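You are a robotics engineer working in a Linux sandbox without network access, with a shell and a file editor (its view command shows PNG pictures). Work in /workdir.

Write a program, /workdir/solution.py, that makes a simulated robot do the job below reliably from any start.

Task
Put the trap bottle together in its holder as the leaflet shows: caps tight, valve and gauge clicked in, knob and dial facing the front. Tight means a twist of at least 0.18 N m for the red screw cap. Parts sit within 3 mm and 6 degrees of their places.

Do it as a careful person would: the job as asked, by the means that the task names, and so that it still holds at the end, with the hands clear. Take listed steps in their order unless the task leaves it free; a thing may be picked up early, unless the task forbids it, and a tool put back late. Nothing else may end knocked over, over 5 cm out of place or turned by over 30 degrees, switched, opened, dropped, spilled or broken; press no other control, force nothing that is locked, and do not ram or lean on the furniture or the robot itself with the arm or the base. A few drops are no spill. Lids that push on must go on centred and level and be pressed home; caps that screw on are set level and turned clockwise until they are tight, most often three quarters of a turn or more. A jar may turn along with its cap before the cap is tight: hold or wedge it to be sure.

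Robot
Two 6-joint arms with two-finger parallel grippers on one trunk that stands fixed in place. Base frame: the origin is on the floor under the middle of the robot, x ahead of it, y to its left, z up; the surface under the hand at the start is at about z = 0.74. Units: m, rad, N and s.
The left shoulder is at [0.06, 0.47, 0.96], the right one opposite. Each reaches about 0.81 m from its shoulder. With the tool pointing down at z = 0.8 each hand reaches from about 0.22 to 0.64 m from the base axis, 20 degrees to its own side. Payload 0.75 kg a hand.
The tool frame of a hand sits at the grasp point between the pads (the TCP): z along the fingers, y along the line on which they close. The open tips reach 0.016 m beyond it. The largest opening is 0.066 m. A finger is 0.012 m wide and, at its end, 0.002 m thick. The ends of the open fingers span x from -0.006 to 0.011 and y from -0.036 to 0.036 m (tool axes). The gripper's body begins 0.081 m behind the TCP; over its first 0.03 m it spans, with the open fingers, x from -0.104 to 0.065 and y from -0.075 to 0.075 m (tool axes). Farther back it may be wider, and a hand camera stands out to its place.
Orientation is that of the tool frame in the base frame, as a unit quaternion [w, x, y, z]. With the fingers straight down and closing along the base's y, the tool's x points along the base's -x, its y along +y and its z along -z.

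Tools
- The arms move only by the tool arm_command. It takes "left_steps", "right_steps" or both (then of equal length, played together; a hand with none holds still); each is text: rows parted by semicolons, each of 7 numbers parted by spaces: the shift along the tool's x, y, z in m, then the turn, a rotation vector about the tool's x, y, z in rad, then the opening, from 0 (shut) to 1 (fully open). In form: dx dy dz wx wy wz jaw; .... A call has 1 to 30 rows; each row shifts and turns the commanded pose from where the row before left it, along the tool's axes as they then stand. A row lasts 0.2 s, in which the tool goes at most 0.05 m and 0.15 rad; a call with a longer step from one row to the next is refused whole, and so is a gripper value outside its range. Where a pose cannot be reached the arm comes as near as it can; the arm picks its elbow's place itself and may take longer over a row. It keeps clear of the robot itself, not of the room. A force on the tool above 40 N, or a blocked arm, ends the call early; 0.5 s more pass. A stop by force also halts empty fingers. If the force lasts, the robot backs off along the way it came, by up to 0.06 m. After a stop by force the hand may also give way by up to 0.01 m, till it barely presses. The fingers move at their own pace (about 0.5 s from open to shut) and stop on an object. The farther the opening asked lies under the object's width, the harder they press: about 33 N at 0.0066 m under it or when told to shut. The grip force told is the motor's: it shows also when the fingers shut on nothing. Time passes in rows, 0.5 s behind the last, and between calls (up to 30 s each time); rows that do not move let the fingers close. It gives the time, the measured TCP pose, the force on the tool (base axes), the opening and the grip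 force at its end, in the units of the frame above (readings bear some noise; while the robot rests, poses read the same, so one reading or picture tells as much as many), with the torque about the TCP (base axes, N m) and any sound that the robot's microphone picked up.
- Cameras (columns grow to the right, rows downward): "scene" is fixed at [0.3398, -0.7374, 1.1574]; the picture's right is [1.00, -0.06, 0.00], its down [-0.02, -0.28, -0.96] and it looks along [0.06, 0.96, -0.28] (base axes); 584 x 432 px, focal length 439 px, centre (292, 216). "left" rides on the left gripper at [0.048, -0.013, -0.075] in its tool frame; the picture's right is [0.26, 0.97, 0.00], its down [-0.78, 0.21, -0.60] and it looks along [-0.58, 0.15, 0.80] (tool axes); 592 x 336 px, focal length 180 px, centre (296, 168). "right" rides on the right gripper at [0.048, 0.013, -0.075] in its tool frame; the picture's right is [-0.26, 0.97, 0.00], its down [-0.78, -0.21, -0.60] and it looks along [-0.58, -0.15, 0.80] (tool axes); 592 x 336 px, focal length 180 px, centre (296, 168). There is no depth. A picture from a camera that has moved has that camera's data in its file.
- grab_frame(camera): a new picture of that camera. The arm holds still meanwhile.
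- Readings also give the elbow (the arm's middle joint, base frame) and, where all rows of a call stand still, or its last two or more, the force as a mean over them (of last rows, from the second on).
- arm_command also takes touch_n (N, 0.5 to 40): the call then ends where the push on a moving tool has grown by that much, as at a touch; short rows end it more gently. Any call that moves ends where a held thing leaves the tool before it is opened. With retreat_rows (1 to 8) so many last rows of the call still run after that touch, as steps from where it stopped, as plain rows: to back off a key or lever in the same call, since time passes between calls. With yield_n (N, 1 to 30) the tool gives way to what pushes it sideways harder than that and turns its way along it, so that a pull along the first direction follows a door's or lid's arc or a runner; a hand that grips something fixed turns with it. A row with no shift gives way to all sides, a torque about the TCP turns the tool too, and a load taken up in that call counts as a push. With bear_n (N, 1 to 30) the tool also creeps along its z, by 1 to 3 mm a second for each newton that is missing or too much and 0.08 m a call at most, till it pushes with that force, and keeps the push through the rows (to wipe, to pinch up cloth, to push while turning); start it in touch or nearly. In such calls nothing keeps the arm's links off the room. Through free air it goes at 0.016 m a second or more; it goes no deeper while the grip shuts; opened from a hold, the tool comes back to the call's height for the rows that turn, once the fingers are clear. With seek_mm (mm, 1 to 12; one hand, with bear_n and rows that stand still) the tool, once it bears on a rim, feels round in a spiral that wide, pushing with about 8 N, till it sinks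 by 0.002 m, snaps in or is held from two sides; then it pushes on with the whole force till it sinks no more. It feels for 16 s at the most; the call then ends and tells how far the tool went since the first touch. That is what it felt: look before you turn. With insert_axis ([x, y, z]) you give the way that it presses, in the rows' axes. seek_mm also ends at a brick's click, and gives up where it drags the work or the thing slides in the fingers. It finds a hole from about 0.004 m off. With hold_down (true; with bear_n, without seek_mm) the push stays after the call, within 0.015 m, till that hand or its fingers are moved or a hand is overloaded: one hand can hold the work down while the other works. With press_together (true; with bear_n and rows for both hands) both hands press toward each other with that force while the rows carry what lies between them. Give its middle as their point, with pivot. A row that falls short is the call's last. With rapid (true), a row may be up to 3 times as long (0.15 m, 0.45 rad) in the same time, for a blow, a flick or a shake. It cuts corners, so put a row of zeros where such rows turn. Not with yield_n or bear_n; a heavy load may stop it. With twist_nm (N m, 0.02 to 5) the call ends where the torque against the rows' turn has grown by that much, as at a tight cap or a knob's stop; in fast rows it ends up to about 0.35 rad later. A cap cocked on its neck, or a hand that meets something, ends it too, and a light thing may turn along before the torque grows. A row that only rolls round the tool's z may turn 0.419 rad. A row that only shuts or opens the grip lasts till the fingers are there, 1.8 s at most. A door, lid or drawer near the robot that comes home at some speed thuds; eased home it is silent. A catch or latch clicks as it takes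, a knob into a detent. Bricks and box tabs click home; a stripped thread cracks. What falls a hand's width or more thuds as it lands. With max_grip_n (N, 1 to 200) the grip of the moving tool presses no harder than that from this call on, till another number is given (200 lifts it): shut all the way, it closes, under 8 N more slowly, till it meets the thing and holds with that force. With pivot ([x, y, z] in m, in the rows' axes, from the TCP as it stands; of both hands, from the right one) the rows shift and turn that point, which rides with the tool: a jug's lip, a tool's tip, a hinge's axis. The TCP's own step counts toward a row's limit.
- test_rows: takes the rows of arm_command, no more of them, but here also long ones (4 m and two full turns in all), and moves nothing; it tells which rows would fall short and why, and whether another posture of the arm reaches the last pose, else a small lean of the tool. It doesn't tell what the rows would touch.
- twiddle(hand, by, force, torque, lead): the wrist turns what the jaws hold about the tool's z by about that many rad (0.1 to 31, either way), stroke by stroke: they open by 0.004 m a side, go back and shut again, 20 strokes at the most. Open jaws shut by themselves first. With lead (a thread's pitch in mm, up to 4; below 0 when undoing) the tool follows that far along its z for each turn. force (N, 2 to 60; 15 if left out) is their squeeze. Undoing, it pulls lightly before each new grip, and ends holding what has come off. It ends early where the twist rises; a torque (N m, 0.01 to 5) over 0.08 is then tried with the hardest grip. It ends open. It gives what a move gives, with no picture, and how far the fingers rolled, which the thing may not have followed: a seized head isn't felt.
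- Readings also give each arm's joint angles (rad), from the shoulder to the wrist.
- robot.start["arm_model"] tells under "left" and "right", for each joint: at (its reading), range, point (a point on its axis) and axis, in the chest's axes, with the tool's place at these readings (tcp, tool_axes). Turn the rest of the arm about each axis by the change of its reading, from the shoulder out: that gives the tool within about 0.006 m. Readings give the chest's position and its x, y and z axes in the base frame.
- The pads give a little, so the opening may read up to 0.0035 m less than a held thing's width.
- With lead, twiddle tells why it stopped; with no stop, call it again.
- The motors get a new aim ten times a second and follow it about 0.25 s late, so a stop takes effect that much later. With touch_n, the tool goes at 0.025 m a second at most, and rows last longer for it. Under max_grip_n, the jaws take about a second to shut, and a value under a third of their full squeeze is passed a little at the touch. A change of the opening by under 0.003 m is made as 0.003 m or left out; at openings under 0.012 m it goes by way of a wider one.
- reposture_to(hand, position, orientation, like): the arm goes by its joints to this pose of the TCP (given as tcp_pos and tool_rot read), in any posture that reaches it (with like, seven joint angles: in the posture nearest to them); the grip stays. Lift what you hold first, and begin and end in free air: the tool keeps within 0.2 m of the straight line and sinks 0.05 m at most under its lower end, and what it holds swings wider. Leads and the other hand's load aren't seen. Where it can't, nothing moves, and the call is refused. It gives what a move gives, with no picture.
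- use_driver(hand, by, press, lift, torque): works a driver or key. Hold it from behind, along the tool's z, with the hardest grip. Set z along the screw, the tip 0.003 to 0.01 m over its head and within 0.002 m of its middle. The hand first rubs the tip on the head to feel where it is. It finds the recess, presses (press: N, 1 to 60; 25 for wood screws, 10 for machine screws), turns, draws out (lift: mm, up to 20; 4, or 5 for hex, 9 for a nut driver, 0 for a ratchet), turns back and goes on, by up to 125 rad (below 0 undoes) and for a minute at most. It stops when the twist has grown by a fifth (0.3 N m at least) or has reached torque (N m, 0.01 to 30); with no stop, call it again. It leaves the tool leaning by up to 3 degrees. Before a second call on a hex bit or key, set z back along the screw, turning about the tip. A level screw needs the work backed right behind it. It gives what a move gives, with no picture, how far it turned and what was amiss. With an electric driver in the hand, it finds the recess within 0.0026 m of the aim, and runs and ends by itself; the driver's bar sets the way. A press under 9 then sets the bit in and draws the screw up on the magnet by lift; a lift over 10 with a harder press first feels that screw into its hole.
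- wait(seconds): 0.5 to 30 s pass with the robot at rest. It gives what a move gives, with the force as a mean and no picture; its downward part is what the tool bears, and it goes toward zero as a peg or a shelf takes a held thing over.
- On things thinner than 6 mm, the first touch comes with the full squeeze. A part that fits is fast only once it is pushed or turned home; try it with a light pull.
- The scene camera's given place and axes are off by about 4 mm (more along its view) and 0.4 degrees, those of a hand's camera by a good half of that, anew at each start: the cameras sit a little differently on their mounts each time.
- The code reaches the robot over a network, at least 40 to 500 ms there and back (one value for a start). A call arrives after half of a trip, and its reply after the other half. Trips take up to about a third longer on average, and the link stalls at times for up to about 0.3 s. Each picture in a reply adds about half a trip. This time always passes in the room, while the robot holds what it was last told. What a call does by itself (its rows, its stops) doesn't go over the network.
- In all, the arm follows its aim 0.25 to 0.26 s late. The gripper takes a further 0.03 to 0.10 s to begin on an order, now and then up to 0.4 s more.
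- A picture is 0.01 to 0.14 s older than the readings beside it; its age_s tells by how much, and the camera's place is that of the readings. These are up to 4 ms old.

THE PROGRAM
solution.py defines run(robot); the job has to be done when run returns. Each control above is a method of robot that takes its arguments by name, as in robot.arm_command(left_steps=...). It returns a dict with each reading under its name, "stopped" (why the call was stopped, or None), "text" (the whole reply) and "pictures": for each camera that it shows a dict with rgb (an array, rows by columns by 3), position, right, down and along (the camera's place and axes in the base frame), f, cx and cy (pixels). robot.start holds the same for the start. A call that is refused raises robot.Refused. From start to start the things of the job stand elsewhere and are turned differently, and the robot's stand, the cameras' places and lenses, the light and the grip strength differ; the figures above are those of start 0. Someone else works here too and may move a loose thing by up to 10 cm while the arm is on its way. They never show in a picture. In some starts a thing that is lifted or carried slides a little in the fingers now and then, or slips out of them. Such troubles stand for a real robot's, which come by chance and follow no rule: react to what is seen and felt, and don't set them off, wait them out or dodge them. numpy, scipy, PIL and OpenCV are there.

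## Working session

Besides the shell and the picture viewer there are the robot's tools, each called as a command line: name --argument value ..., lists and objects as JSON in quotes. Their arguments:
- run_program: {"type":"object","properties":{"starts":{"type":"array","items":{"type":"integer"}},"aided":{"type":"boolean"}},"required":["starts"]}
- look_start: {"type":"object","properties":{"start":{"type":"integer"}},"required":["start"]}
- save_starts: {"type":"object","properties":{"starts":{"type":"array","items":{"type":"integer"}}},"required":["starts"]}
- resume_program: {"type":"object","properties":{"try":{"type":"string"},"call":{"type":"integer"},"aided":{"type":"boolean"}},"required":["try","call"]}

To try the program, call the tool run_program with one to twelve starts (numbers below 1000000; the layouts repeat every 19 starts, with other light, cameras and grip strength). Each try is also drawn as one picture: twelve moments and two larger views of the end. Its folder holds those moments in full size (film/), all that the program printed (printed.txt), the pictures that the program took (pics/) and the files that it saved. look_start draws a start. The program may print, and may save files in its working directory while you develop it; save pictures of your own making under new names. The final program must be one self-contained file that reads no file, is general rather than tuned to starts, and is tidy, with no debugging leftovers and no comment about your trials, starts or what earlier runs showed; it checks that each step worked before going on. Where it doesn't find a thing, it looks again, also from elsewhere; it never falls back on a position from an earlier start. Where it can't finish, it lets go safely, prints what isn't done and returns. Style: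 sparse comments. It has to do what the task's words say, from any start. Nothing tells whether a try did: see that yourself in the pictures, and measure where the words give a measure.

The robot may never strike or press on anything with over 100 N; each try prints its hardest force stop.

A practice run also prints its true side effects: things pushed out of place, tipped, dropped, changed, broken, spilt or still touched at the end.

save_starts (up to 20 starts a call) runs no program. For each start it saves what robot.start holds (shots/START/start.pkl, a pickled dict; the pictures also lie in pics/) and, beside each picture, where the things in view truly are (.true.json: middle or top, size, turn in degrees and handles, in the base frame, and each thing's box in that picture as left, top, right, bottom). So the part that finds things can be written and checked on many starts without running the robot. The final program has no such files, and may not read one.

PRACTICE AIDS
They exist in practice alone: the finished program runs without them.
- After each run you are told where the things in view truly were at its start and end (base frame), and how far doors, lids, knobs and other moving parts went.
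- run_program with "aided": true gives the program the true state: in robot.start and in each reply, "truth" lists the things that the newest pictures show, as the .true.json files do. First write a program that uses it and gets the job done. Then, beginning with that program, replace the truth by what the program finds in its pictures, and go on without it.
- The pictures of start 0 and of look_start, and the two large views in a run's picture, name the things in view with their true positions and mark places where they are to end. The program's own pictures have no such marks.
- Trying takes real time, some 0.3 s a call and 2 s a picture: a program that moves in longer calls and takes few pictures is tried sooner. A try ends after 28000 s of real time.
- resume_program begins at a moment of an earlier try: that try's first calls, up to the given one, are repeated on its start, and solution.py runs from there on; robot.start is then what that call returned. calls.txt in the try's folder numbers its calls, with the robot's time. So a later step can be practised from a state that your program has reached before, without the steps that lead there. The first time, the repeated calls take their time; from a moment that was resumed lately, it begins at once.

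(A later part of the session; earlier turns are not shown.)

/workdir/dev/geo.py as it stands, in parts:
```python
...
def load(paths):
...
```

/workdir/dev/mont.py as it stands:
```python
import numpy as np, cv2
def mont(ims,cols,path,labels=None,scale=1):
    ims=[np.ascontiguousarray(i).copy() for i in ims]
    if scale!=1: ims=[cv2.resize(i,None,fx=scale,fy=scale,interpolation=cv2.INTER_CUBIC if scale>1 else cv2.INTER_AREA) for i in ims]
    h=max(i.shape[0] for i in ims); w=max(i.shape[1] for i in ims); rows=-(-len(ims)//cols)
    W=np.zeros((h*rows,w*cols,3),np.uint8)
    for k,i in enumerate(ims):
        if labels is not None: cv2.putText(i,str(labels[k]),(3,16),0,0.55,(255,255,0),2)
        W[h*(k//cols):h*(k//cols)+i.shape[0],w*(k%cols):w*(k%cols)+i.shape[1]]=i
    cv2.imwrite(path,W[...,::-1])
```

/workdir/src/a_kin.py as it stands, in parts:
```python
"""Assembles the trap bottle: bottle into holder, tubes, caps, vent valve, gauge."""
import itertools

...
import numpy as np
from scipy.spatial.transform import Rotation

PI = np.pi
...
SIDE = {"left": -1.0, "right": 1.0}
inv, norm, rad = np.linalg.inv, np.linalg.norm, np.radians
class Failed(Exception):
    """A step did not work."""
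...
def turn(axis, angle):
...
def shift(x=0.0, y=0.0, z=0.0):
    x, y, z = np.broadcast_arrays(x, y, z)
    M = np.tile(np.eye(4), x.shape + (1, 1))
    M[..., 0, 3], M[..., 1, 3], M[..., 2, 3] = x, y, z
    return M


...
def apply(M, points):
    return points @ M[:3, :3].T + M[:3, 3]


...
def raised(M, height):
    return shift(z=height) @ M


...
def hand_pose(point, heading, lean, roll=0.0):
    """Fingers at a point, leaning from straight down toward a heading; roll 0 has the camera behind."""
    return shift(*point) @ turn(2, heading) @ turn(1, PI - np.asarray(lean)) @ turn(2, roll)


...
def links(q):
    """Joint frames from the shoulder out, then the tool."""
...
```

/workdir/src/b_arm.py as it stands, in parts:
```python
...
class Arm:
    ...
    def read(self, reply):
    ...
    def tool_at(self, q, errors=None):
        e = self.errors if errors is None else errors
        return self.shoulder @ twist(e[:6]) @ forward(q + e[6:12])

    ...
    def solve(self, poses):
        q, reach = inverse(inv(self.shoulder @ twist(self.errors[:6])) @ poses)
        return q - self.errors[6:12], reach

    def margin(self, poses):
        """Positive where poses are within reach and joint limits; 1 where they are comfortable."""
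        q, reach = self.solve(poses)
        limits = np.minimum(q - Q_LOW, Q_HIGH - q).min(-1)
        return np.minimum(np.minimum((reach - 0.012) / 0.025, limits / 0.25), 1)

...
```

View /workdir/v/a.png

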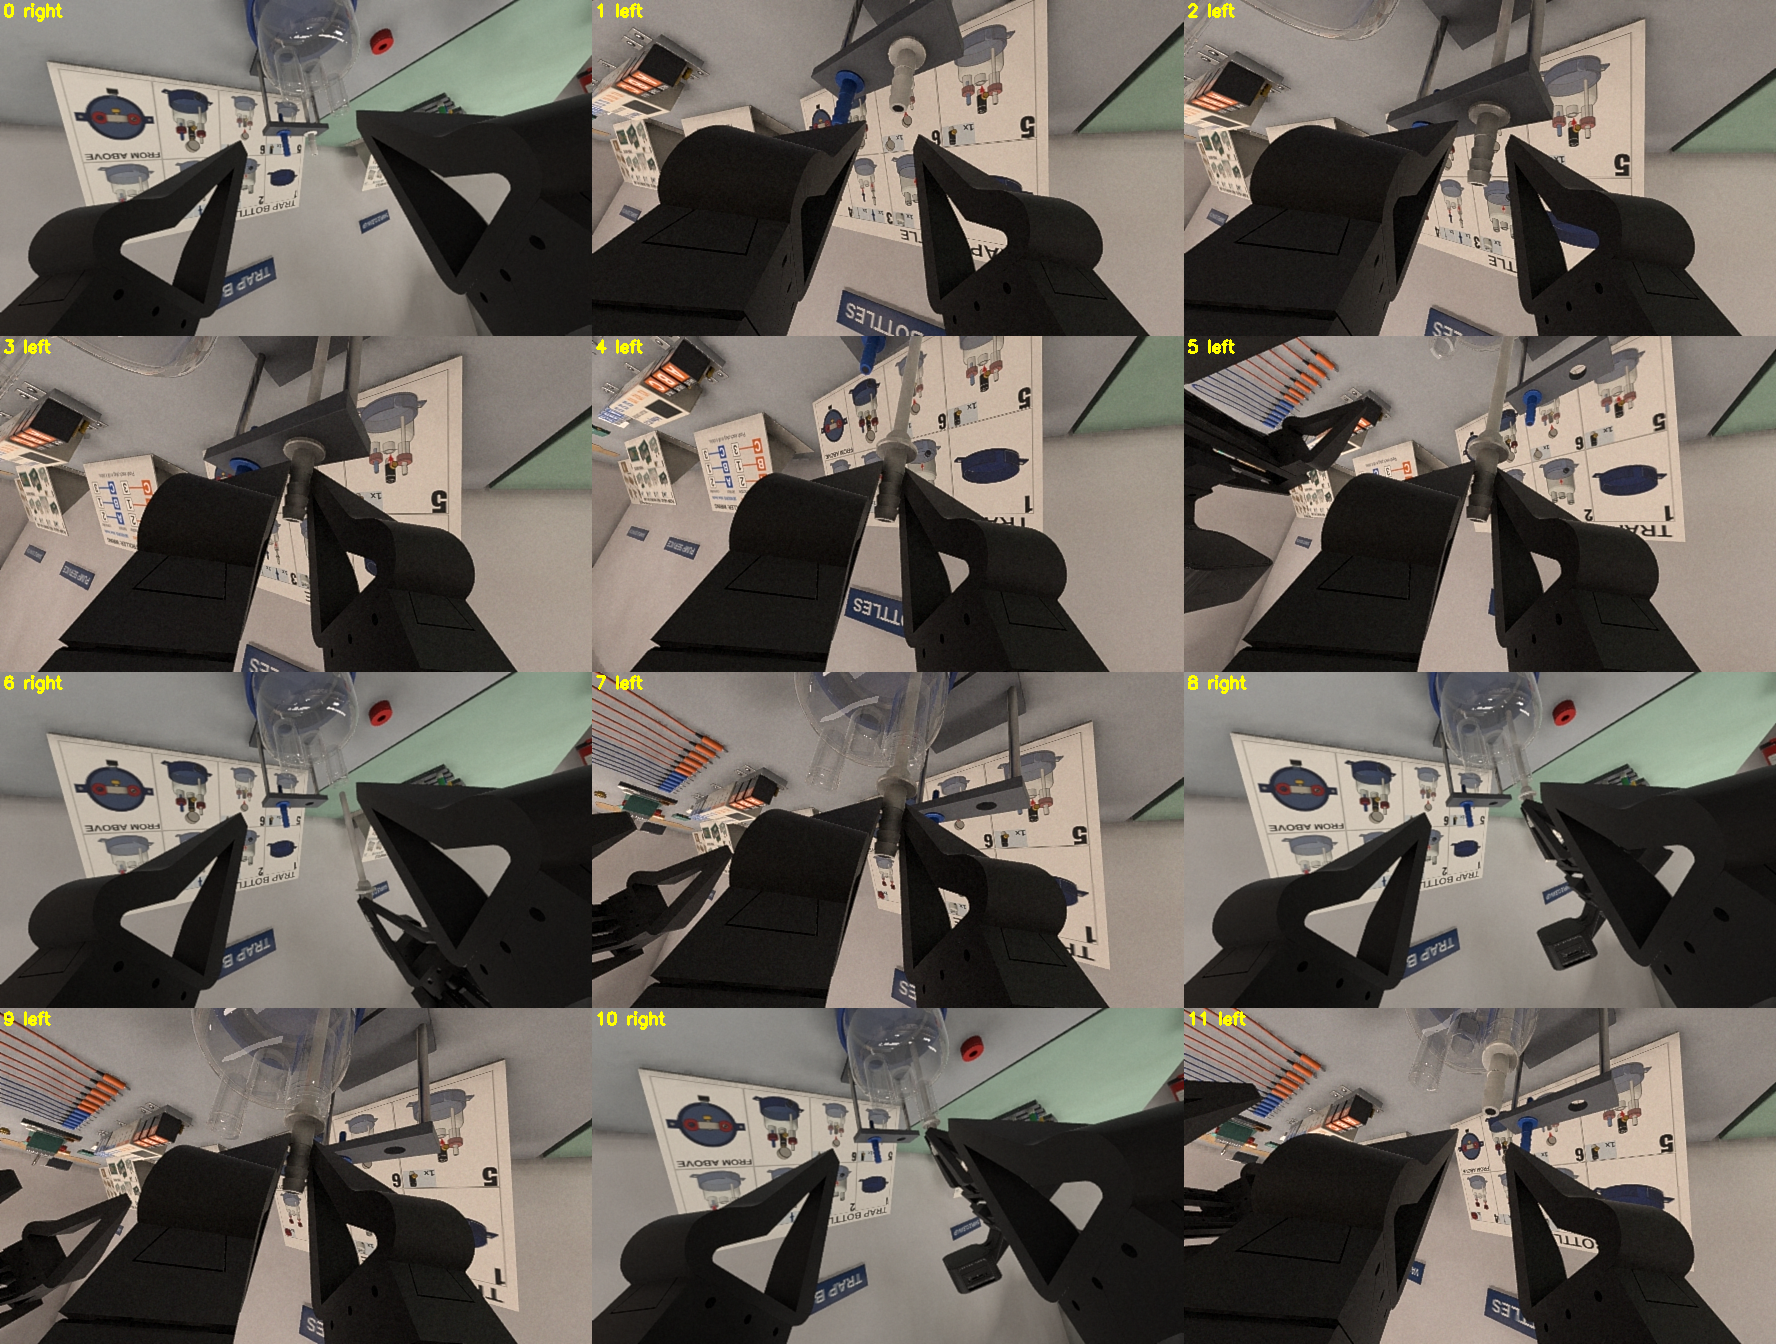

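```bash
cd /workdir; cat > src/c_shapes.py <<'E'


# ---------------------------------------------------------------- shapes

SAME = np.eye(4)
FORWARD = turn(1, PI / 2)
SKIN = 0.0003


def strokes(ends, spacing=0.003):
    """Points along straight edges, and the stretch of edge that each stands for."""
    points, steps = [], []
    for a, b in np.asarray(ends, float):
        n = int(np.clip(norm(b - a) / spacing, 2, 24))
        points.append(a + (b - a) * ((np.arange(n) + 0.5) / n)[:, None])
        steps.append(np.tile((b - a) / n, (n, 1)))
    return np.vstack(points), np.vstack(steps)


def circle(r, z, spacing=0.003):
    n = int(np.clip(2 * PI * r / spacing, 16, 90))
    a = (np.arange(n) + 0.5) * 2 * PI / n
    x, y = r * np.cos(a), r * np.sin(a)
    return np.stack([x, y, 0 * a + z], 1), np.stack([-y, x, 0 * a], 1) * 2 * PI / n


class Round:
    """A cylinder along its frame's z. Edges: t(op), b(ottom), s(ides), h(ole at the top), f(oot of the hole)."""

    def __init__(self, r, z0, z1, shows="tbs", hole=0.0, at=SAME, colour=None):
        self.r, self.z0, self.z1, self.shows, self.hole, self.at, self.colour = r, z0, z1, shows, hole, at, colour
        self.back = inv(at)
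        rims = {"t": (r, z1), "b": (r, z0), "h": (hole, z1), "f": (hole, z0)}
        self.rims = [circle(*rims[k]) for k in shows if k in rims]
        levels = np.linspace(z0, z1, int((z1 - z0) / 0.008) + 3)
        rings = [circle(r, z, 0.006)[0] for z in levels] + [circle((r + hole) / 2, z, 0.006)[0] for z in (z0, z1)]
        self.skin = apply(at, np.vstack(rings))

    def edges(self, eye):
        found = list(self.rims)
        e = apply(self.back, eye)
        if "s" in self.shows and np.hypot(*e[:2]) > 1.05 * self.r:
            a = np.arctan2(e[1], e[0]) + np.arccos(self.r / np.hypot(*e[:2])) * np.array([-1, 1])
            found.append(strokes([[(x, y, self.z0), (x, y, self.z1)]
                                  for x, y in zip(self.r * np.cos(a), self.r * np.sin(a))]))
        return [(apply(self.at, p), s @ self.at[:3, :3].T) for p, s in found]

    def hides(self, points, eye):
        p = apply(self.back, points)
        d = apply(self.back, eye) - p + 1e-9
        ends = (np.array([[self.z0 + SKIN], [self.z1 - SKIN]]) - p[:, 2]) / d[:, 2]
        lo, hi = np.maximum(ends.min(0), 0), np.minimum(ends.max(0), 1)
        a, b, c = (d[:, :2] ** 2).sum(1), (p[:, :2] * d[:, :2]).sum(1), (p[:, :2] ** 2).sum(1)

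        def within(r):
            half = np.sqrt(np.maximum(b * b - a * (c - r * r), 0))
            return np.maximum(np.minimum(hi, (half - b) / a) - np.maximum(lo, (-half - b) / a), 0)

        return within(self.r - SKIN) - (within(self.hole + SKIN) if self.hole else 0) > 1e-4

    def distance(self, points):
        p = apply(self.back, points)
        r = np.hypot(p[..., 0], p[..., 1])
        side = np.maximum(r - self.r, self.hole - r) if self.hole else r - self.r
        end = np.maximum(p[..., 2] - self.z1, self.z0 - p[..., 2])
        return np.where(np.minimum(side, end) > 0, np.hypot(side, end), np.maximum(side, end))


class Notched(Round):
    """A ring with a slot at its front."""

    def __init__(self, r, z0, z1, shows, hole, half, colour):
        super().__init__(r, z0, z1, shows, hole, colour=colour)
        self.half = half
        whole = [(p, s, ~self.in_slot(p)) for p, s in self.rims]
        self.rims = [(p[keep], s[keep]) for p, s, keep in whole]
        inner, outer = np.sqrt(hole ** 2 - half ** 2), np.sqrt(r ** 2 - half ** 2)
        for y in (-half, half):
            corners = [(inner, y, z0 + 0.006), (inner, y, z1), (outer, y, z1), (outer, y, z0 + 0.006)]
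            self.rims.append(strokes(list(zip(corners, corners[1:])), 0.002))
        self.skin = self.skin[~self.in_slot(self.skin)]

    def in_slot(self, p):
        return (p[:, 0] > 0) & (np.abs(p[:, 1]) < self.half) & (p[:, 2] > self.z0 + 0.006)


class Block:
    """The hull of rectangles (z, x0, x1, y0, y1) stacked along z."""

    def __init__(self, *sections, colour=None):
        self.colour = colour
        rings = np.array([[(x0, y0, z), (x1, y0, z), (x1, y1, z), (x0, y1, z)] for z, x0, x1, y0, y1 in sections])
        self.planes = np.unique(ConvexHull(rings.reshape(-1, 3)).equations.round(6), axis=0)
        ends = [(ring[k - 1], ring[k]) for ring in rings for k in range(4)]
        ends += [(a[k], b[k]) for a, b in zip(rings, rings[1:]) for k in range(4)]
        self.lines = strokes(ends)
        self.skin = np.vstack([strokes(ends, 0.008)[0], rings.reshape(-1, 3)])

    def edges(self, eye):
        return [self.lines]

    def hides(self, points, eye):
        p = points @ self.planes[:, :3].T + self.planes[:, 3] + SKIN
        e = self.planes[:, :3] @ eye + self.planes[:, 3] + SKIN
        t = p / (p - e + 1e-12)
        return np.where(p > 0, np.where(e > 0, 2, t), 0).max(1) < np.where((p <= 0) & (e > 0), t, 1).min(1)

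    def distance(self, points):
        return (points @ self.planes[:, :3].T + self.planes[:, 3]).max(-1)


def box(x0, x1, y0, y1, z0, z1, colour=None):
    return Block((z0, x0, x1, y0, y1), (z1, x0, x1, y0, y1), colour=colour)


class Body:
    """Shapes that move as one."""

    def __init__(self, *shapes):
        self.shapes = shapes
        self.skin = np.vstack([s.skin for s in shapes])
        self.middle = (self.skin.min(0) + self.skin.max(0)) / 2
        self.radius = norm(self.skin - self.middle, axis=1).max()

    def edges(self, eye):
        found = [(p, s, np.full(len(p), shape.colour == "glass")) for shape in self.shapes for p, s in shape.edges(eye)]
        return [np.concatenate(column) for column in zip(*found)]

    def hides(self, points, eye):
        d = points - eye
        t = np.clip(d @ (self.middle - eye) / (d * d).sum(1), 0, 1)
        hidden = norm(eye + d * t[:, None] - self.middle, axis=1) < self.radius
        if hidden.any():
            hidden[hidden] = np.any([s.hides(points[hidden], eye) for s in self.shapes if s.colour != "glass"], 0)
        return hidden

    def distance(self, points):
        return np.min([s.distance(points) for s in self.shapes], 0)


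# ---------------------------------------------------------------- the parts; x is each one's front

NECK_Y, NECK_TOP, MIDDLE_TOP, FLOOR = 0.0375, 0.140, 0.116, 0.006
VALVE_TOP, STAND_TOP, BLOCK_TOP = 0.050, 0.132, 0.026

HOLDER = Body(Notched(0.0647, 0, 0.0341, "tbsh", 0.057, 0.0116, "blue"), Round(0.057, 0, FLOOR, "t", colour="blue"),
              box(-0.012, 0.012, 0.064, 0.0855, 0, 0.0025, "blue"), box(-0.012, 0.012, -0.0855, -0.064, 0, 0.0025, "blue"),
              *[Round(0.0044, 0.0025, 0.0046, "t", at=shift(y=y)) for y in (-0.0755, 0.0755)])
BOTTLE = Body(Round(0.056, 0, 0.07, "bs", colour="glass"), Round(0.048, 0.07, 0.098, "", colour="glass"),
              Round(0.0135, 0.098, MIDDLE_TOP, "ts", colour="glass"),
              *[Round(0.012, 0.092, NECK_TOP, "ts", at=shift(y=y), colour="glass") for y in (-NECK_Y, NECK_Y)],
              Round(0.0114, 0.069, 0.083, at=shift(z=0.019) @ FORWARD, colour="black"))
STAND = Body(box(-0.0345, 0.0345, -0.055, 0.055, 0, 0.0064), box(-0.0178, 0.0178, -0.0546, 0.0546, 0.122, STAND_TOP),
             *[Round(0.0036, 0.0064, 0.122, "s", at=shift(y=y)) for y in (-0.048, 0.048)])
BLOCK = Body(box(-0.025, 0.025, -0.065, 0.065, 0, BLOCK_TOP))
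CAP = Body(Round(0.0168, 0, 0.019, "tbsh", 0.0066, colour="red"))
VALVE = Body(Round(0.0118, 0, VALVE_TOP, "tbsh", 0.0045, colour="black"), Round(0.009, -0.017, 0, "bs"),
             Round(0.0088, 0.0178, 0.028, at=shift(z=0.0114) @ FORWARD, colour="yellow"))
GAUGE = Body(Round(0.024, -0.0105, 0.0105, at=shift(z=0.033) @ FORWARD), Round(0.0077, 0, 0.009, "s"),
             Round(0.0039, -0.011, 0, "bs"))


def tube(length, colour):
    return Body(Round(0.0115, 0, 0.002, "t", colour=colour), Round(0.0056, 0.002, 0.037, "s", colour=colour),
                Round(0.005, 0.037, 0.040, "th", 0.003, colour=colour), Round(0.007, -0.005, 0, "s", colour=colour),
                Round(0.0038, -length, -0.008, "bs", colour=colour))


LONG_TUBE, SHORT_TUBE = tube(0.118, "white"), tube(0.032, "blue")


@functools.lru_cache(None)
def hand_body(hand, gap_mm):
    g, y = gap_mm / 2000, 0.013 * SIDE[hand]
    fingers = [Block(*[(z, x0, x1, s * g, s * (g + thick)) for z, x0, x1, thick in
                       ((0.016, -0.006, 0.007, 0.002), (-0.05, -0.03, 0.03, 0.027), (-0.078, -0.023, 0.023, 0.031))])
               for s in (-1, 1)]
    return Body(*fingers, box(-0.025, 0.025, -0.075, 0.075, -0.104, -0.077),
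                box(0.02, 0.066, y - 0.012, y + 0.012, -0.1, -0.076), box(-0.125, -0.038, -0.025, 0.025, -0.14, -0.098),
                box(-0.038, 0.02, -0.028, 0.028, -0.14, -0.104), Round(0.037, -0.25, -0.14))


class Thing:
    """A body that stands by itself, sits in another thing or is held by an arm."""

    def __init__(self, name, body, parent=None, local=None):
        self.name, self.body, self.parent, self.local = name, body, parent, local

    @property
    def pose(self):
        return self.local if self.parent is None else self.parent.pose @ self.local

    def lineage(self):
        return [self] + (self.parent.lineage() if isinstance(self.parent, Thing) else [self.parent])

    def attach(self, parent):
        self.local = self.pose if parent is None else inv(parent.pose) @ self.pose
        self.parent = parent
E
sed -i 's/^import itertools/import functools\nimport itertools/; s/^from scipy.spatial.transform import Rotation/from scipy.spatial import ConvexHull\nfrom scipy.spatial.transform import Rotation/' src/a_kin.py
cat > dev/base.py <<'E'
import sys,pickle,glob,os,time; sys.path.insert(0,'/workdir/dev')
for _f in sorted(glob.glob('/workdir/src/[a-z]_*.py')): exec(compile(open(_f).read(),_f,'exec'))
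np.set_printoptions(precision=1,suppress=True,linewidth=170)
from mont import mont
class FakeRobot:
    def __init__(s,start): s.start=start
def fake(n): return FakeRobot(pickle.load(open(f'/workdir/shots/{n}/start.pkl','rb')))
E
cat > dev/design.py <<'E'
exec(open('/workdir/dev/base.py').read())
R=fake(5); a=Arm(R,'left'); rng=np.random.default_rng(int(sys.argv[1]))
hb=hand_body('left',66)
ring=circle(.06,.77,.04)[0]
def marks(hy): return ring+[.49,hy,0]
OTH=np.array([[.33,-.06,.77],[.33,-.0,.8],[.55,.2,.87],[.55,.2,.75],[.4,.2,.75]])
def vis(M,P):
    C=M@a.eye(); p=apply(inv(C),P); uv=p[:,:2]/p[:,2:]*180
    return (p[:,2]>.05)&(np.abs(uv)<[260,150]).all(1)&~hb.hides(apply(inv(M),P),a.eye()[:3,3])
def info(M):
    q=a.solve(M)[0]; P=np.vstack([marks(0.03),OTH]); ok=vis(M,P)
    def pr(e,d):
        C=a.tool_at(q+d[:6],e)@a.eye(e); p=apply(inv(C),P+np.vstack([np.tile(np.r_[d[6:8],0],(len(ring),1)),np.c_[d[8:].reshape(-1,2),np.zeros(5)]])); return (p[:,:2]/p[:,2:]*180)[ok].ravel()
    z=np.zeros(36); r=pr(z[:18],z[18:]); J=np.array([(pr(v[:18],v[18:])-r)/1e-6 for v in np.eye(36)*1e-6]).T/.4
    H=J.T@J; n=np.arange(18,24); k=np.r_[0:18,24:36]; Hn=H[np.ix_(n,n)]+np.diag(1/np.array([.001,.001,.001,.002,.002,.002])**2)
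    return H[np.ix_(k,k)]-H[np.ix_(k,n)]@inv(Hn)@H[np.ix_(n,k)]
C=[]
while len(C)<700:
    p=np.round([rng.uniform(.25,.6),rng.uniform(-.05,.42),rng.uniform(.96,1.03)],2); h=np.round(rng.uniform(-150,40),-1); l=np.round(rng.uniform(0,70)/5)*5; r=rng.choice([0,0,-45,45,-90,90,-150,150])
    M=hand_pose(p,rad(h),rad(l),rad(r))
    if a.margin(M)<.6 or apply(M,hb.skin)[:,2].min()<.95: continue
    W=apply(M,hb.skin)
    if W[:,0].max()>.68: continue
    if min(vis(M,marks(y)).mean() for y in(-.06,.05,.16))<.7: continue
    C.append(((*p,h,l,r),M,info(M)))
work=[hand_pose(p,rad(h),rad(l)) for p,h,l in(([.48,.07,.9],-45,35),([.48,.04,.9],-70,40),([.55,.2,.9],-20,35),([.4,.2,.75],-40,20),([.33,-.05,.8],-70,40))]
Ws=[]
for M in work:
    q=a.solve(M)[0]; J=np.array([(a.tool_at(q,v)[:3,3]-M[:3,3])/1e-6 for v in np.eye(18)*1e-6]).T; Ws.append(np.c_[J,-np.eye(3)[:,:2],np.zeros((3,10))])
Ws=np.vstack(Ws)
H0=np.diag(1/np.r_[ARM_SIGMA,[.1]*12]**2)
cost=lambda H:np.sqrt(np.trace(Ws@np.linalg.solve(H,Ws.T))/len(work))*1e3
for N in (6,8,10):
    S=list(range(N))
    for it in range(3):
        for k in range(N):
            H=H0+sum(C[i][2] for j,i in enumerate(S) if j!=k); S[k]=min((i for i in range(len(C)) if i not in S[:k]+S[k+1:]),key=lambda i:cost(H+C[i][2]))
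    print(N,cost(H0+sum(C[i][2] for i in S)),'random',cost(H0+sum(C[i][2] for i in range(N))))
    for i in S: print('  ',[float(x) for x in C[i][0]],np.degrees(a.solve(C[i][1])[0]).round())
E
time python3 dev/design.py 0
```

```text
6 1.1453604272834943 random 2.253634894199444
   [0.49, 0.34, 1.0, -130.0, 45.0, 0.0] [ -2.  35.  60. -37. 111. 122.]
   [0.56, 0.22, 0.99, -100.0, 50.0, 150.0] [ -11.   40.   57.  -50.   85. -115.]
   [0.3, 0.22, 0.98, -0.0, 50.0, -150.0] [-71. -10. 131.  60.  57. 105.]
   [0.41, 0.06, 0.99, -70.0, 50.0, -150.0] [-42.  13. 101. -49.  29. -86.]
   [0.5, 0.3, 1.01, 30.0, 35.0, 150.0] [-34.  11.  92.  35.  64.  74.]
   [0.26, -0.05, 0.99, -10.0, 30.0, 0.0] [-79.  33.  60.  29.  77. -73.]
8 0.985927584337916 random 2.074744630735626
   [0.49, 0.34, 1.0, -130.0, 45.0, 0.0] [ -2.  35.  60. -37. 111. 122.]
   [0.36, 0.4, 1.03, -40.0, 65.0, -150.0] [ 16. -30. 147. -79.  50. -45.]
   [0.44, 0.23, 1.0, 0.0, 50.0, 150.0] [-47.   0. 116.  58.  41.  65.]
   [0.56, 0.22, 0.99, -100.0, 50.0, 150.0] [ -11.   40.   57.  -50.   85. -115.]
   [0.26, 0.05, 0.97, 20.0, 30.0, 0.0] [ -77.   24.   80.   30.   82. -102.]
   [0.26, -0.01, 0.99, -0.0, 45.0, -150.0] [-83.  27.  75.  46.  76. 116.]
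   [0.45, 0.27, 1.02, 30.0, 35.0, 150.0] [-42.   7.  96.  36.  69.  68.]
   [0.32, 0.14, 1.01, -90.0, 50.0, -45.0] [-34.  -3. 118. -57.  49.  44.]
10 0.8748819751423763 random 1.9956239945997165
   [0.49, 0.34, 1.0, -130.0, 45.0, 0.0] [ -2.  35.  60. -37. 111. 122.]
   [0.46, 0.33, 1.0, -140.0, 35.0, 0.0] [ -8.  28.  68. -26. 107. 130.]
   [0.38, 0.21, 1.01, 10.0, 45.0, -150.0] [-58.  -0. 112.  49.  59. 120.]
   [0.56, 0.22, 0.99, -100.0, 50.0, 150.0] [ -11.   40.   57.  -50.   85. -115.]
   [0.44, 0.23, 1.0, 0.0, 50.0, 150.0] [-47.   0. 116.  58.  41.  65.]
   [0.26, 0.05, 0.97, 20.0, 30.0, 0.0] [ -77.   24.   80.   30.   82. -102.]
   [0.41, 0.06, 0.99, -70.0, 50.0, -150.0] [-42.  13. 101. -49.  29. -86.]
   [0.26, -0.01, 0.99, -40.0, 35.0, 0.0] [-75.  15.  91.  26.  47. -48.]
   [0.5, 0.3, 1.01, 30.0, 35.0, 150.0] [-34.  11.  92.  35.  64.  74.]
   [0.36, 0.4, 1.03, -40.0, 65.0, -150.0] [ 16. -30. 147. -79.  50. -45.]
real	0m8.646s
user	0m8.703s
sys	0m0.060s
```

```bash
cd /workdir; python3 - <<'E'
import json,numpy as np
job=('three-neck','screw cap','dip tube','outlet tube','vacuum gauge','vent valve','fitting block','tube stand')
for s in range(19):
    T={}
    for c in ('scene','left','right'):
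        for t in json.load(open(f'shots/{s}/pics/000_{c}.true.json'))['things']: T[t['name']+str(t['centre'])]=t
    b=[t for t in T.values() if 'three-neck' in t['name']][0]
    o=[t for t in T.values() if not any(k in t['name'] for k in job)]
    o.sort(key=lambda t:np.hypot(t['centre'][0]-.45,(t['centre'][1]-.05)))
    print(s,b['centre'][:2],[(t['name'],t['centre'][:2],t['foot_top_z'][1]) for t in o[:3]], 'L:',[(t['name'],t['centre'][:2],t['foot_top_z'][1]) for t in o if t['centre'][1]>.05][:1])
print({t['name'] for t in T.values()})
E
python3 - <<'E'
import re
s=open('/workdir/dev/design.py').read()
s=s.replace("for y in(-.06,.05,.16))<.7","for y in(-.15,.0,.16))<.7").replace("marks(0.03)","marks(0.0)").replace("for N in (6,8,10)","for N in (8,)").replace("len(C)<700","len(C)<1500")
open('/workdir/dev/design.py','w').write(s)
E
python3 dev/design.py 1; python3 dev/design.py 2
```

```text
8 0.9243556611047924 random 1.5801994098867655
   [0.59, 0.31, 0.99, -100.0, 55.0, 45.0] [  0.  47.  47. -54.  96. 144.]
   [0.56, 0.24, 0.98, 10.0, 40.0, 150.0] [-34.  21.  86.  37.  49.  87.]
   [0.32, 0.38, 0.98, -30.0, 40.0, 0.0] [-10. -37. 147. -23.  34.  36.]
   [0.45, 0.4, 0.98, -150.0, 35.0, 0.0] [ -1.  28.  72. -19. 110. 147.]
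   [0.28, -0.04, 0.97, 10.0, 40.0, 0.0] [-80.  41.  54.  40.  86. -93.]
   [0.41, 0.15, 0.98, 30.0, 50.0, 150.0] [-61.  23.  88.  52.  78.  43.]
   [0.4, 0.02, 1.0, -70.0, 50.0, -150.0] [-47.  16.  95. -40.  28. -98.]
   [0.47, -0.01, 0.98, -90.0, 40.0, -150.0] [-41.  41.  52. -33.  63. -91.]
8 0.9283296728941186 random 1.5250070105475804
   [0.46, 0.4, 0.97, -120.0, 55.0, 0.0] [  8.  31.  79. -42. 107. 130.]
   [0.48, 0.13, 0.98, -120.0, 40.0, -150.0] [-25.  39.  55. -40.  90. -54.]
   [0.57, 0.16, 1.02, -90.0, 65.0, 150.0] [ -14.   38.   63.  -67.   73. -116.]
   [0.28, -0.0, 0.97, -30.0, 50.0, 0.0] [-77.  15. 102.  59.  41. -86.]
   [0.38, 0.17, 0.99, -10.0, 45.0, -150.0] [-57.  -0. 116.  50.  42. 132.]
   [0.27, 0.41, 1.0, -20.0, 45.0, 0.0] [ -9. -57. 153. -12.  40.  18.]
   [0.47, 0.21, 0.99, 30.0, 35.0, 150.0] [-46.  19.  85.  36.  71.  64.]
   [0.32, 0.01, 0.98, 30.0, 45.0, -150.0] [-75.  43.  50.  44.  99. 107.]Traceback (most recent call last):
  File "<stdin>", line 10, in <module>
KeyError: 'foot_top_z'
```

```bash
cd /workdir; python3 - <<'E'
import json,numpy as np
job=('three-neck','screw cap','dip tube','outlet tube','vacuum gauge','vent valve','fitting block','tube stand')
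N=set()
for s in range(19):
    T={}
    for c in ('scene','left','right'):
        for t in json.load(open(f'shots/{s}/pics/000_{c}.true.json'))['things']:
            if 'foot_top_z' in t: T[t['name']+str(t['centre'])]=t
            N.add(t['name'])
    b=[t for t in T.values() if 'three-neck' in t['name']][0]
    o=[t for t in T.values() if not any(k in t['name'] for k in job)]
    o.sort(key=lambda t:np.hypot(t['centre'][0]-.45,(t['centre'][1]-.05)))
    print(s,b['centre'][:2],[(t['name'],t['centre'][:2],t['foot_top_z'][1]) for t in o[:2]], 'L:',[(t['name'],t['centre'][:2],t['foot_top_z'][1]) for t in o if t['centre'][1]>.05][:1])
print(N)
E
```

```text
0 [0.486, -0.144] [('orange plug', [0.451, -0.279], 0.753), ('cartridge block', [0.538, 0.685], 0.758)] L: [('cartridge block', [0.538, 0.685], 0.758)]
1 [0.486, -0.099] [('orange plug', [0.451, -0.279], 0.753), ('orange plug', [0.451, -0.326], 0.753)] L: []
2 [0.599, -0.196] [('cartridge block', [0.588, 0.585], 0.758), ('tap block', [0.588, 0.65], 0.758)] L: [('cartridge block', [0.588, 0.585], 0.758)]
3 [0.504, -0.19] [('orange plug', [0.451, -0.329], 0.753), ('cartridge block', [0.538, 0.635], 0.758)] L: [('cartridge block', [0.538, 0.635], 0.758)]
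4 [0.586, -0.018] [('orange plug', [0.501, -0.179], 0.753), ('orange plug', [0.501, -0.226], 0.753)] L: []
5 [0.484, -0.227] [('orange plug', [0.451, -0.329], 0.753), ('orange plug', [0.451, -0.376], 0.753)] L: []
6 [0.443, -0.209] [] L: []
7 [0.444, -0.173] [('orange plug', [0.451, -0.329], 0.753), ('orange plug', [0.451, -0.376], 0.753)] L: [('tap block', [0.538, 0.7], 0.758)]
8 [0.492, -0.156] [('orange plug', [0.451, -0.329], 0.753), ('orange plug', [0.451, -0.375], 0.753)] L: [('cartridge block', [0.538, 0.635], 0.758)]
9 [0.523, -0.042] [('orange plug', [0.451, -0.279], 0.753), ('orange plug', [0.451, -0.326], 0.753)] L: []
10 [0.461, -0.201] [('leaflet', [0.706, -0.028], 1.005), ('orange plug', [0.451, -0.429], 0.753)] L: []
11 [0.491, -0.18] [('orange plug', [0.451, -0.375], 0.753), ('cartridge block', [0.538, 0.635], 0.758)] L: [('cartridge block', [0.538, 0.635], 0.758)]
12 [0.477, -0.188] [('leaflet', [0.729, 0.036], 1.005), ('orange plug', [0.451, -0.329], 0.753)] L: []
13 [0.538, -0.173] [('orange plug', [0.451, -0.329], 0.753)] L: []
14 [0.51, -0.131] [('leaflet', [0.719, 0.047], 1.005), ('orange plug', [0.451, -0.329], 0.753)] L: []
15 [0.488, -0.181] [('orange plug', [0.451, -0.329], 0.753), ('orange plug', [0.451, -0.376], 0.753)] L: []
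16 [0.514, -0.165] [('orange plug', [0.451, -0.329], 0.753), ('cartridge block', [0.538, 0.635], 0.758)] L: [('cartridge block', [0.538, 0.635], 0.758)]
17 [0.467, -0.207] [('cartridge block', [0.538, 0.635], 0.758), ('tap block', [0.538, 0.7], 0.758)] L: [('cartridge block', [0.538, 0.635], 0.758)]
18 [0.53, -0.148] [('orange plug', [0.451, -0.329], 0.753), ('cartridge block', [0.538, 0.635], 0.758)] L: [('cartridge block', [0.538, 0.635], 0.758)]
{'leaflet', 'red screw cap', 'vial block', 'tap block', 'tube stand', 'valve part block', 'fitting block', 'three-neck bottle', 'vent valve', 'vacuum gauge', 'red vial', 'cartridge block', 'green vial', 'orange lead', 'blue vial', 'short outlet tube', 'long dip tube', 'yellow vial', 'orange plug'}
```

```bash
cd /workdir; cat > src/e_plan.py <<'E'


# ---------------------------------------------------------------- free space

FOREARM = Body(Round(0.04, -0.03, FORE + 0.03))
BENCH = Body(box(0.0, 1.0, -1.0, 1.0, 0.6, TABLE))
PLATFORM = Body(box(-0.3, 0.19, -1.0, 1.0, 0.6, 0.84))
UNEXPLORED = Body(box(0.2, 0.7, -1.0, 1.0, 0.6, 0.925), box(0.69, 1.0, -1.0, 1.0, 0.6, 1.01))
FAR = 0.04


def apart(a, A, b, B):
    """The gap between two placed bodies, as far as it is small."""
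    M = inv(A) @ B
    if norm(apply(M, b.middle) - a.middle) > a.radius + b.radius + FAR:
        return FAR
    gap = FAR
    for body, points in ((a, apply(M, b.skin)), (b, apply(inv(M), a.skin))):
        gap = body.distance(points[norm(points - body.middle, axis=1) < body.radius + FAR]).min(initial=gap)
    return gap


class Space:
    """Knows what stands where, and finds ways through it."""

    def __init__(self, arms, things):
        self.arms, self.things = arms, things
        self.room = [PLATFORM, UNEXPLORED]
        self.random = np.random.default_rng(0)

    def limbs(self, arm, q, gap):
        return [(hand_body(arm.hand, round(gap * 1000)), arm.tool_at(q)), (FOREARM, arm.shoulder @ links(q)[2])]

    def placed(self, arm, without=(), alone=False):
        """All that an arm must keep clear of."""
        bodies = [(t.body, t.pose) for t in self.things
                  if t.local is not None and not any(x is arm or x in without for x in t.lineage())]
        for other in self.arms:
            if other is not arm and not alone:
                bodies += self.limbs(other, other.q, other.gap)
        return bodies

    def clearance(self, arm, path, gap, obstacles, load=(), enough=-1.0):
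        """The least gap along a path of joint angles; load: bodies with their poses in the tool's frame."""
        least = FAR
        for q in path:
            moving = self.limbs(arm, q, gap)
            moving += [(body, moving[0][1] @ M) for body, M in load]
            points = np.vstack([apply(M, body.skin) for body, M in moving])
            least = min([least] + [part.distance(points).min() for part in self.room]
                        + [apart(*a, *b) for a in moving for b in obstacles])
            if least < enough:
                break
        return least

    def load(self, arm):
        return [(t.body, inv(arm.pose) @ t.pose) for t in self.things if t.local is not None and arm in t.lineage()]

    def travel(self, arm, goal, speed=0.2):
        """Moves through free air to a pose, by the joints."""
        obstacles, load = self.placed(arm), self.load(arm)
        start, end = arm.pose, arm.solve(goal)[0]
        need = min(0.025, self.clearance(arm, [arm.q, end], arm.jaw, obstacles, load) - 0.003)
        for k in range(80):
            vias = [[], [raised(goal, 0.06)], [raised(start, 0.06)]][k] if k < 3 else [
                shift(*self.random.uniform([-0.1, -0.08, 0.02], [0.03, 0.08, 0.16]) * min(k / 20 + 0.5, 1.5)) @ M
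                for M in (start, goal)]
            stops = [arm.q] + [np.clip(arm.solve(M)[0], Q_LOW, Q_HIGH) for M in vias] + [end]
            path = np.vstack([np.linspace(a, b, int(np.abs(b - a).max() / 0.06) + 2)[1:] for a, b in zip(stops, stops[1:])])
            if self.clearance(arm, self.random.permutation(path), arm.jaw, obstacles, load, need) >= need:
                if arm.track(path, speed):
                    raise Failed("the %s arm was stopped on its way" % arm.hand)
                return
        raise Failed("no free way for the %s arm" % arm.hand)
E
cat > solution.py <<'E'
exec(open('/workdir/dev/base.py').read())
SURVEY=[(.42,.2,.98,-40,5,0),(.3,.38,.99,-30,40,0),(.46,.4,.98,-130,45,0),(.47,.24,.99,30,35,150),(.32,.01,.98,30,45,-150),(.28,-.03,.97,-10,40,0),(.4,.05,1.0,-70,50,-150),(.47,.02,.98,-90,40,-150),(.57,.22,.99,-100,50,150),(.4,.08,.98,-50,15,0)]
def pose_for(a,x,y,z,h,l,r):
    s=-SIDE[a.hand]; return hand_pose([x,s*y,z],rad(s*h),rad(l),rad(s*r))
def run(robot):
    A=[Arm(robot,h) for h in ('left','right')]; S=Space(A,[]); L=[]; t0=time.time()
    park=lambda a:S.travel(a,pose_for(a,.33,.55,1.04,0,10,0))
    park(A[1])
    for a in A:
        for v in SURVEY:
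            M=pose_for(a,*v); S.travel(a,M)
            g=robot.grab_frame(camera=a.hand)
            L.append(dict(h=a.hand,pic=g['pictures'][a.hand],truth=g.get('truth'),arms={b.hand:(b.q,b.gap) for b in A}))
        park(a)
    pickle.dump(dict(start=robot.start,L=L),open('survey.pkl','wb'))
    print(a.reply['clock'],time.time()-t0)
E
python3 - <<'E'
exec(open('/workdir/solution.py').read())
R=fake(5); A=[Arm(R,h) for h in ('left','right')]; S=Space(A,[])
def track(s,path,speed): s.q=path[-1]; print('   ',len(path),end=' ')
Arm.track=track
t=time.time()
S.travel(A[1],pose_for(A[1],.33,.55,1.04,0,10,0))
for a in A:
    for v in SURVEY+[(.33,.55,1.04,0,10,0)]:
        M=pose_for(a,*v); S.travel(a,M); print(v,a.margin(M).round(2),np.degrees(a.q).round(),round(S.clearance(a,[a.q],.066,S.placed(a)),3))
print(time.time()-t, len(hand_body('left',66).skin),len(FOREARM.skin))
E
```

```text
    21     17 (0.42, 0.2, 0.98, -40, 5, 0) 1.0 [-37.  15.  85.  -0.  75.   3.] 0.038
    19 (0.3, 0.38, 0.99, -30, 40, 0) 1.0 [-11. -42. 148. -20.  38.  30.] 0.04
    30 (0.46, 0.4, 0.98, -130, 45, 0) 0.82 [  4.  30.  74. -32. 109. 133.] 0.039
    27 (0.47, 0.24, 0.99, 30, 35, 150) 1.0 [-43.  15.  91.  36.  67.  65.] 0.039
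    13 (0.32, 0.01, 0.98, 30, 45, -150) 0.89 [-75.  43.  50.  44.  99. 107.] 0.028
    57 (0.28, -0.03, 0.97, -10, 40, 0) 1.0 [-79.  29.  75.  41.  66. -83.] 0.028
    33 (0.4, 0.05, 1.0, -70, 50, -150) 0.79 [-44.  12. 100. -45.  29. -91.] 0.04
    12 (0.47, 0.02, 0.98, -90, 40, -150) 1.0 [-38.  36.  61. -35.  61. -87.] 0.028
    9 (0.57, 0.22, 0.99, -100, 50, 150) 1.0 [ -10.   42.   52.  -50.   87. -117.] 0.03
    39 (0.4, 0.08, 0.98, -50, 15, 0) 1.0 [-49.  22.  76.  -0.  67.   1.] 0.038
    20 (0.33, 0.55, 1.04, 0, 10, 0) 1.0 [ 19. -21. 115.  -3.  76.  19.] 0.04
    17 (0.42, 0.2, 0.98, -40, 5, 0) 1.0 [37. 15. 85.  0. 75. -3.] 0.038
    19 (0.3, 0.38, 0.99, -30, 40, 0) 1.0 [ 11. -42. 148.  20.  38. -30.] 0.04
    30 (0.46, 0.4, 0.98, -130, 45, 0) 0.82 [  -4.   30.   74.   32.  109. -133.] 0.039
    26 (0.47, 0.24, 0.99, 30, 35, 150) 1.0 [ 43.  15.  91. -36.  67. -65.] 0.039
    13 (0.32, 0.01, 0.98, 30, 45, -150) 0.89 [  75.   43.   50.  -44.   99. -107.] 0.028
    57 (0.28, -0.03, 0.97, -10, 40, 0) 1.0 [ 79.  29.  75. -41.  66.  83.] 0.028
    30 (0.4, 0.05, 1.0, -70, 50, -150) 0.79 [ 44.  12. 100.  45.  29.  91.] 0.04
    12 (0.47, 0.02, 0.98, -90, 40, -150) 1.0 [38. 36. 61. 35. 61. 87.] 0.028
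    9 (0.57, 0.22, 0.99, -100, 50, 150) 1.0 [ 10.  42.  52.  50.  87. 117.] 0.03
    39 (0.4, 0.08, 0.98, -50, 15, 0) 1.0 [49. 22. 76.  0. 67. -1.] 0.038
    20 (0.33, 0.55, 1.04, 0, 10, 0) 1.0 [-19. -21. 115.   3.  76. -19.] 0.04
0.5041320323944092 1190 2008
```

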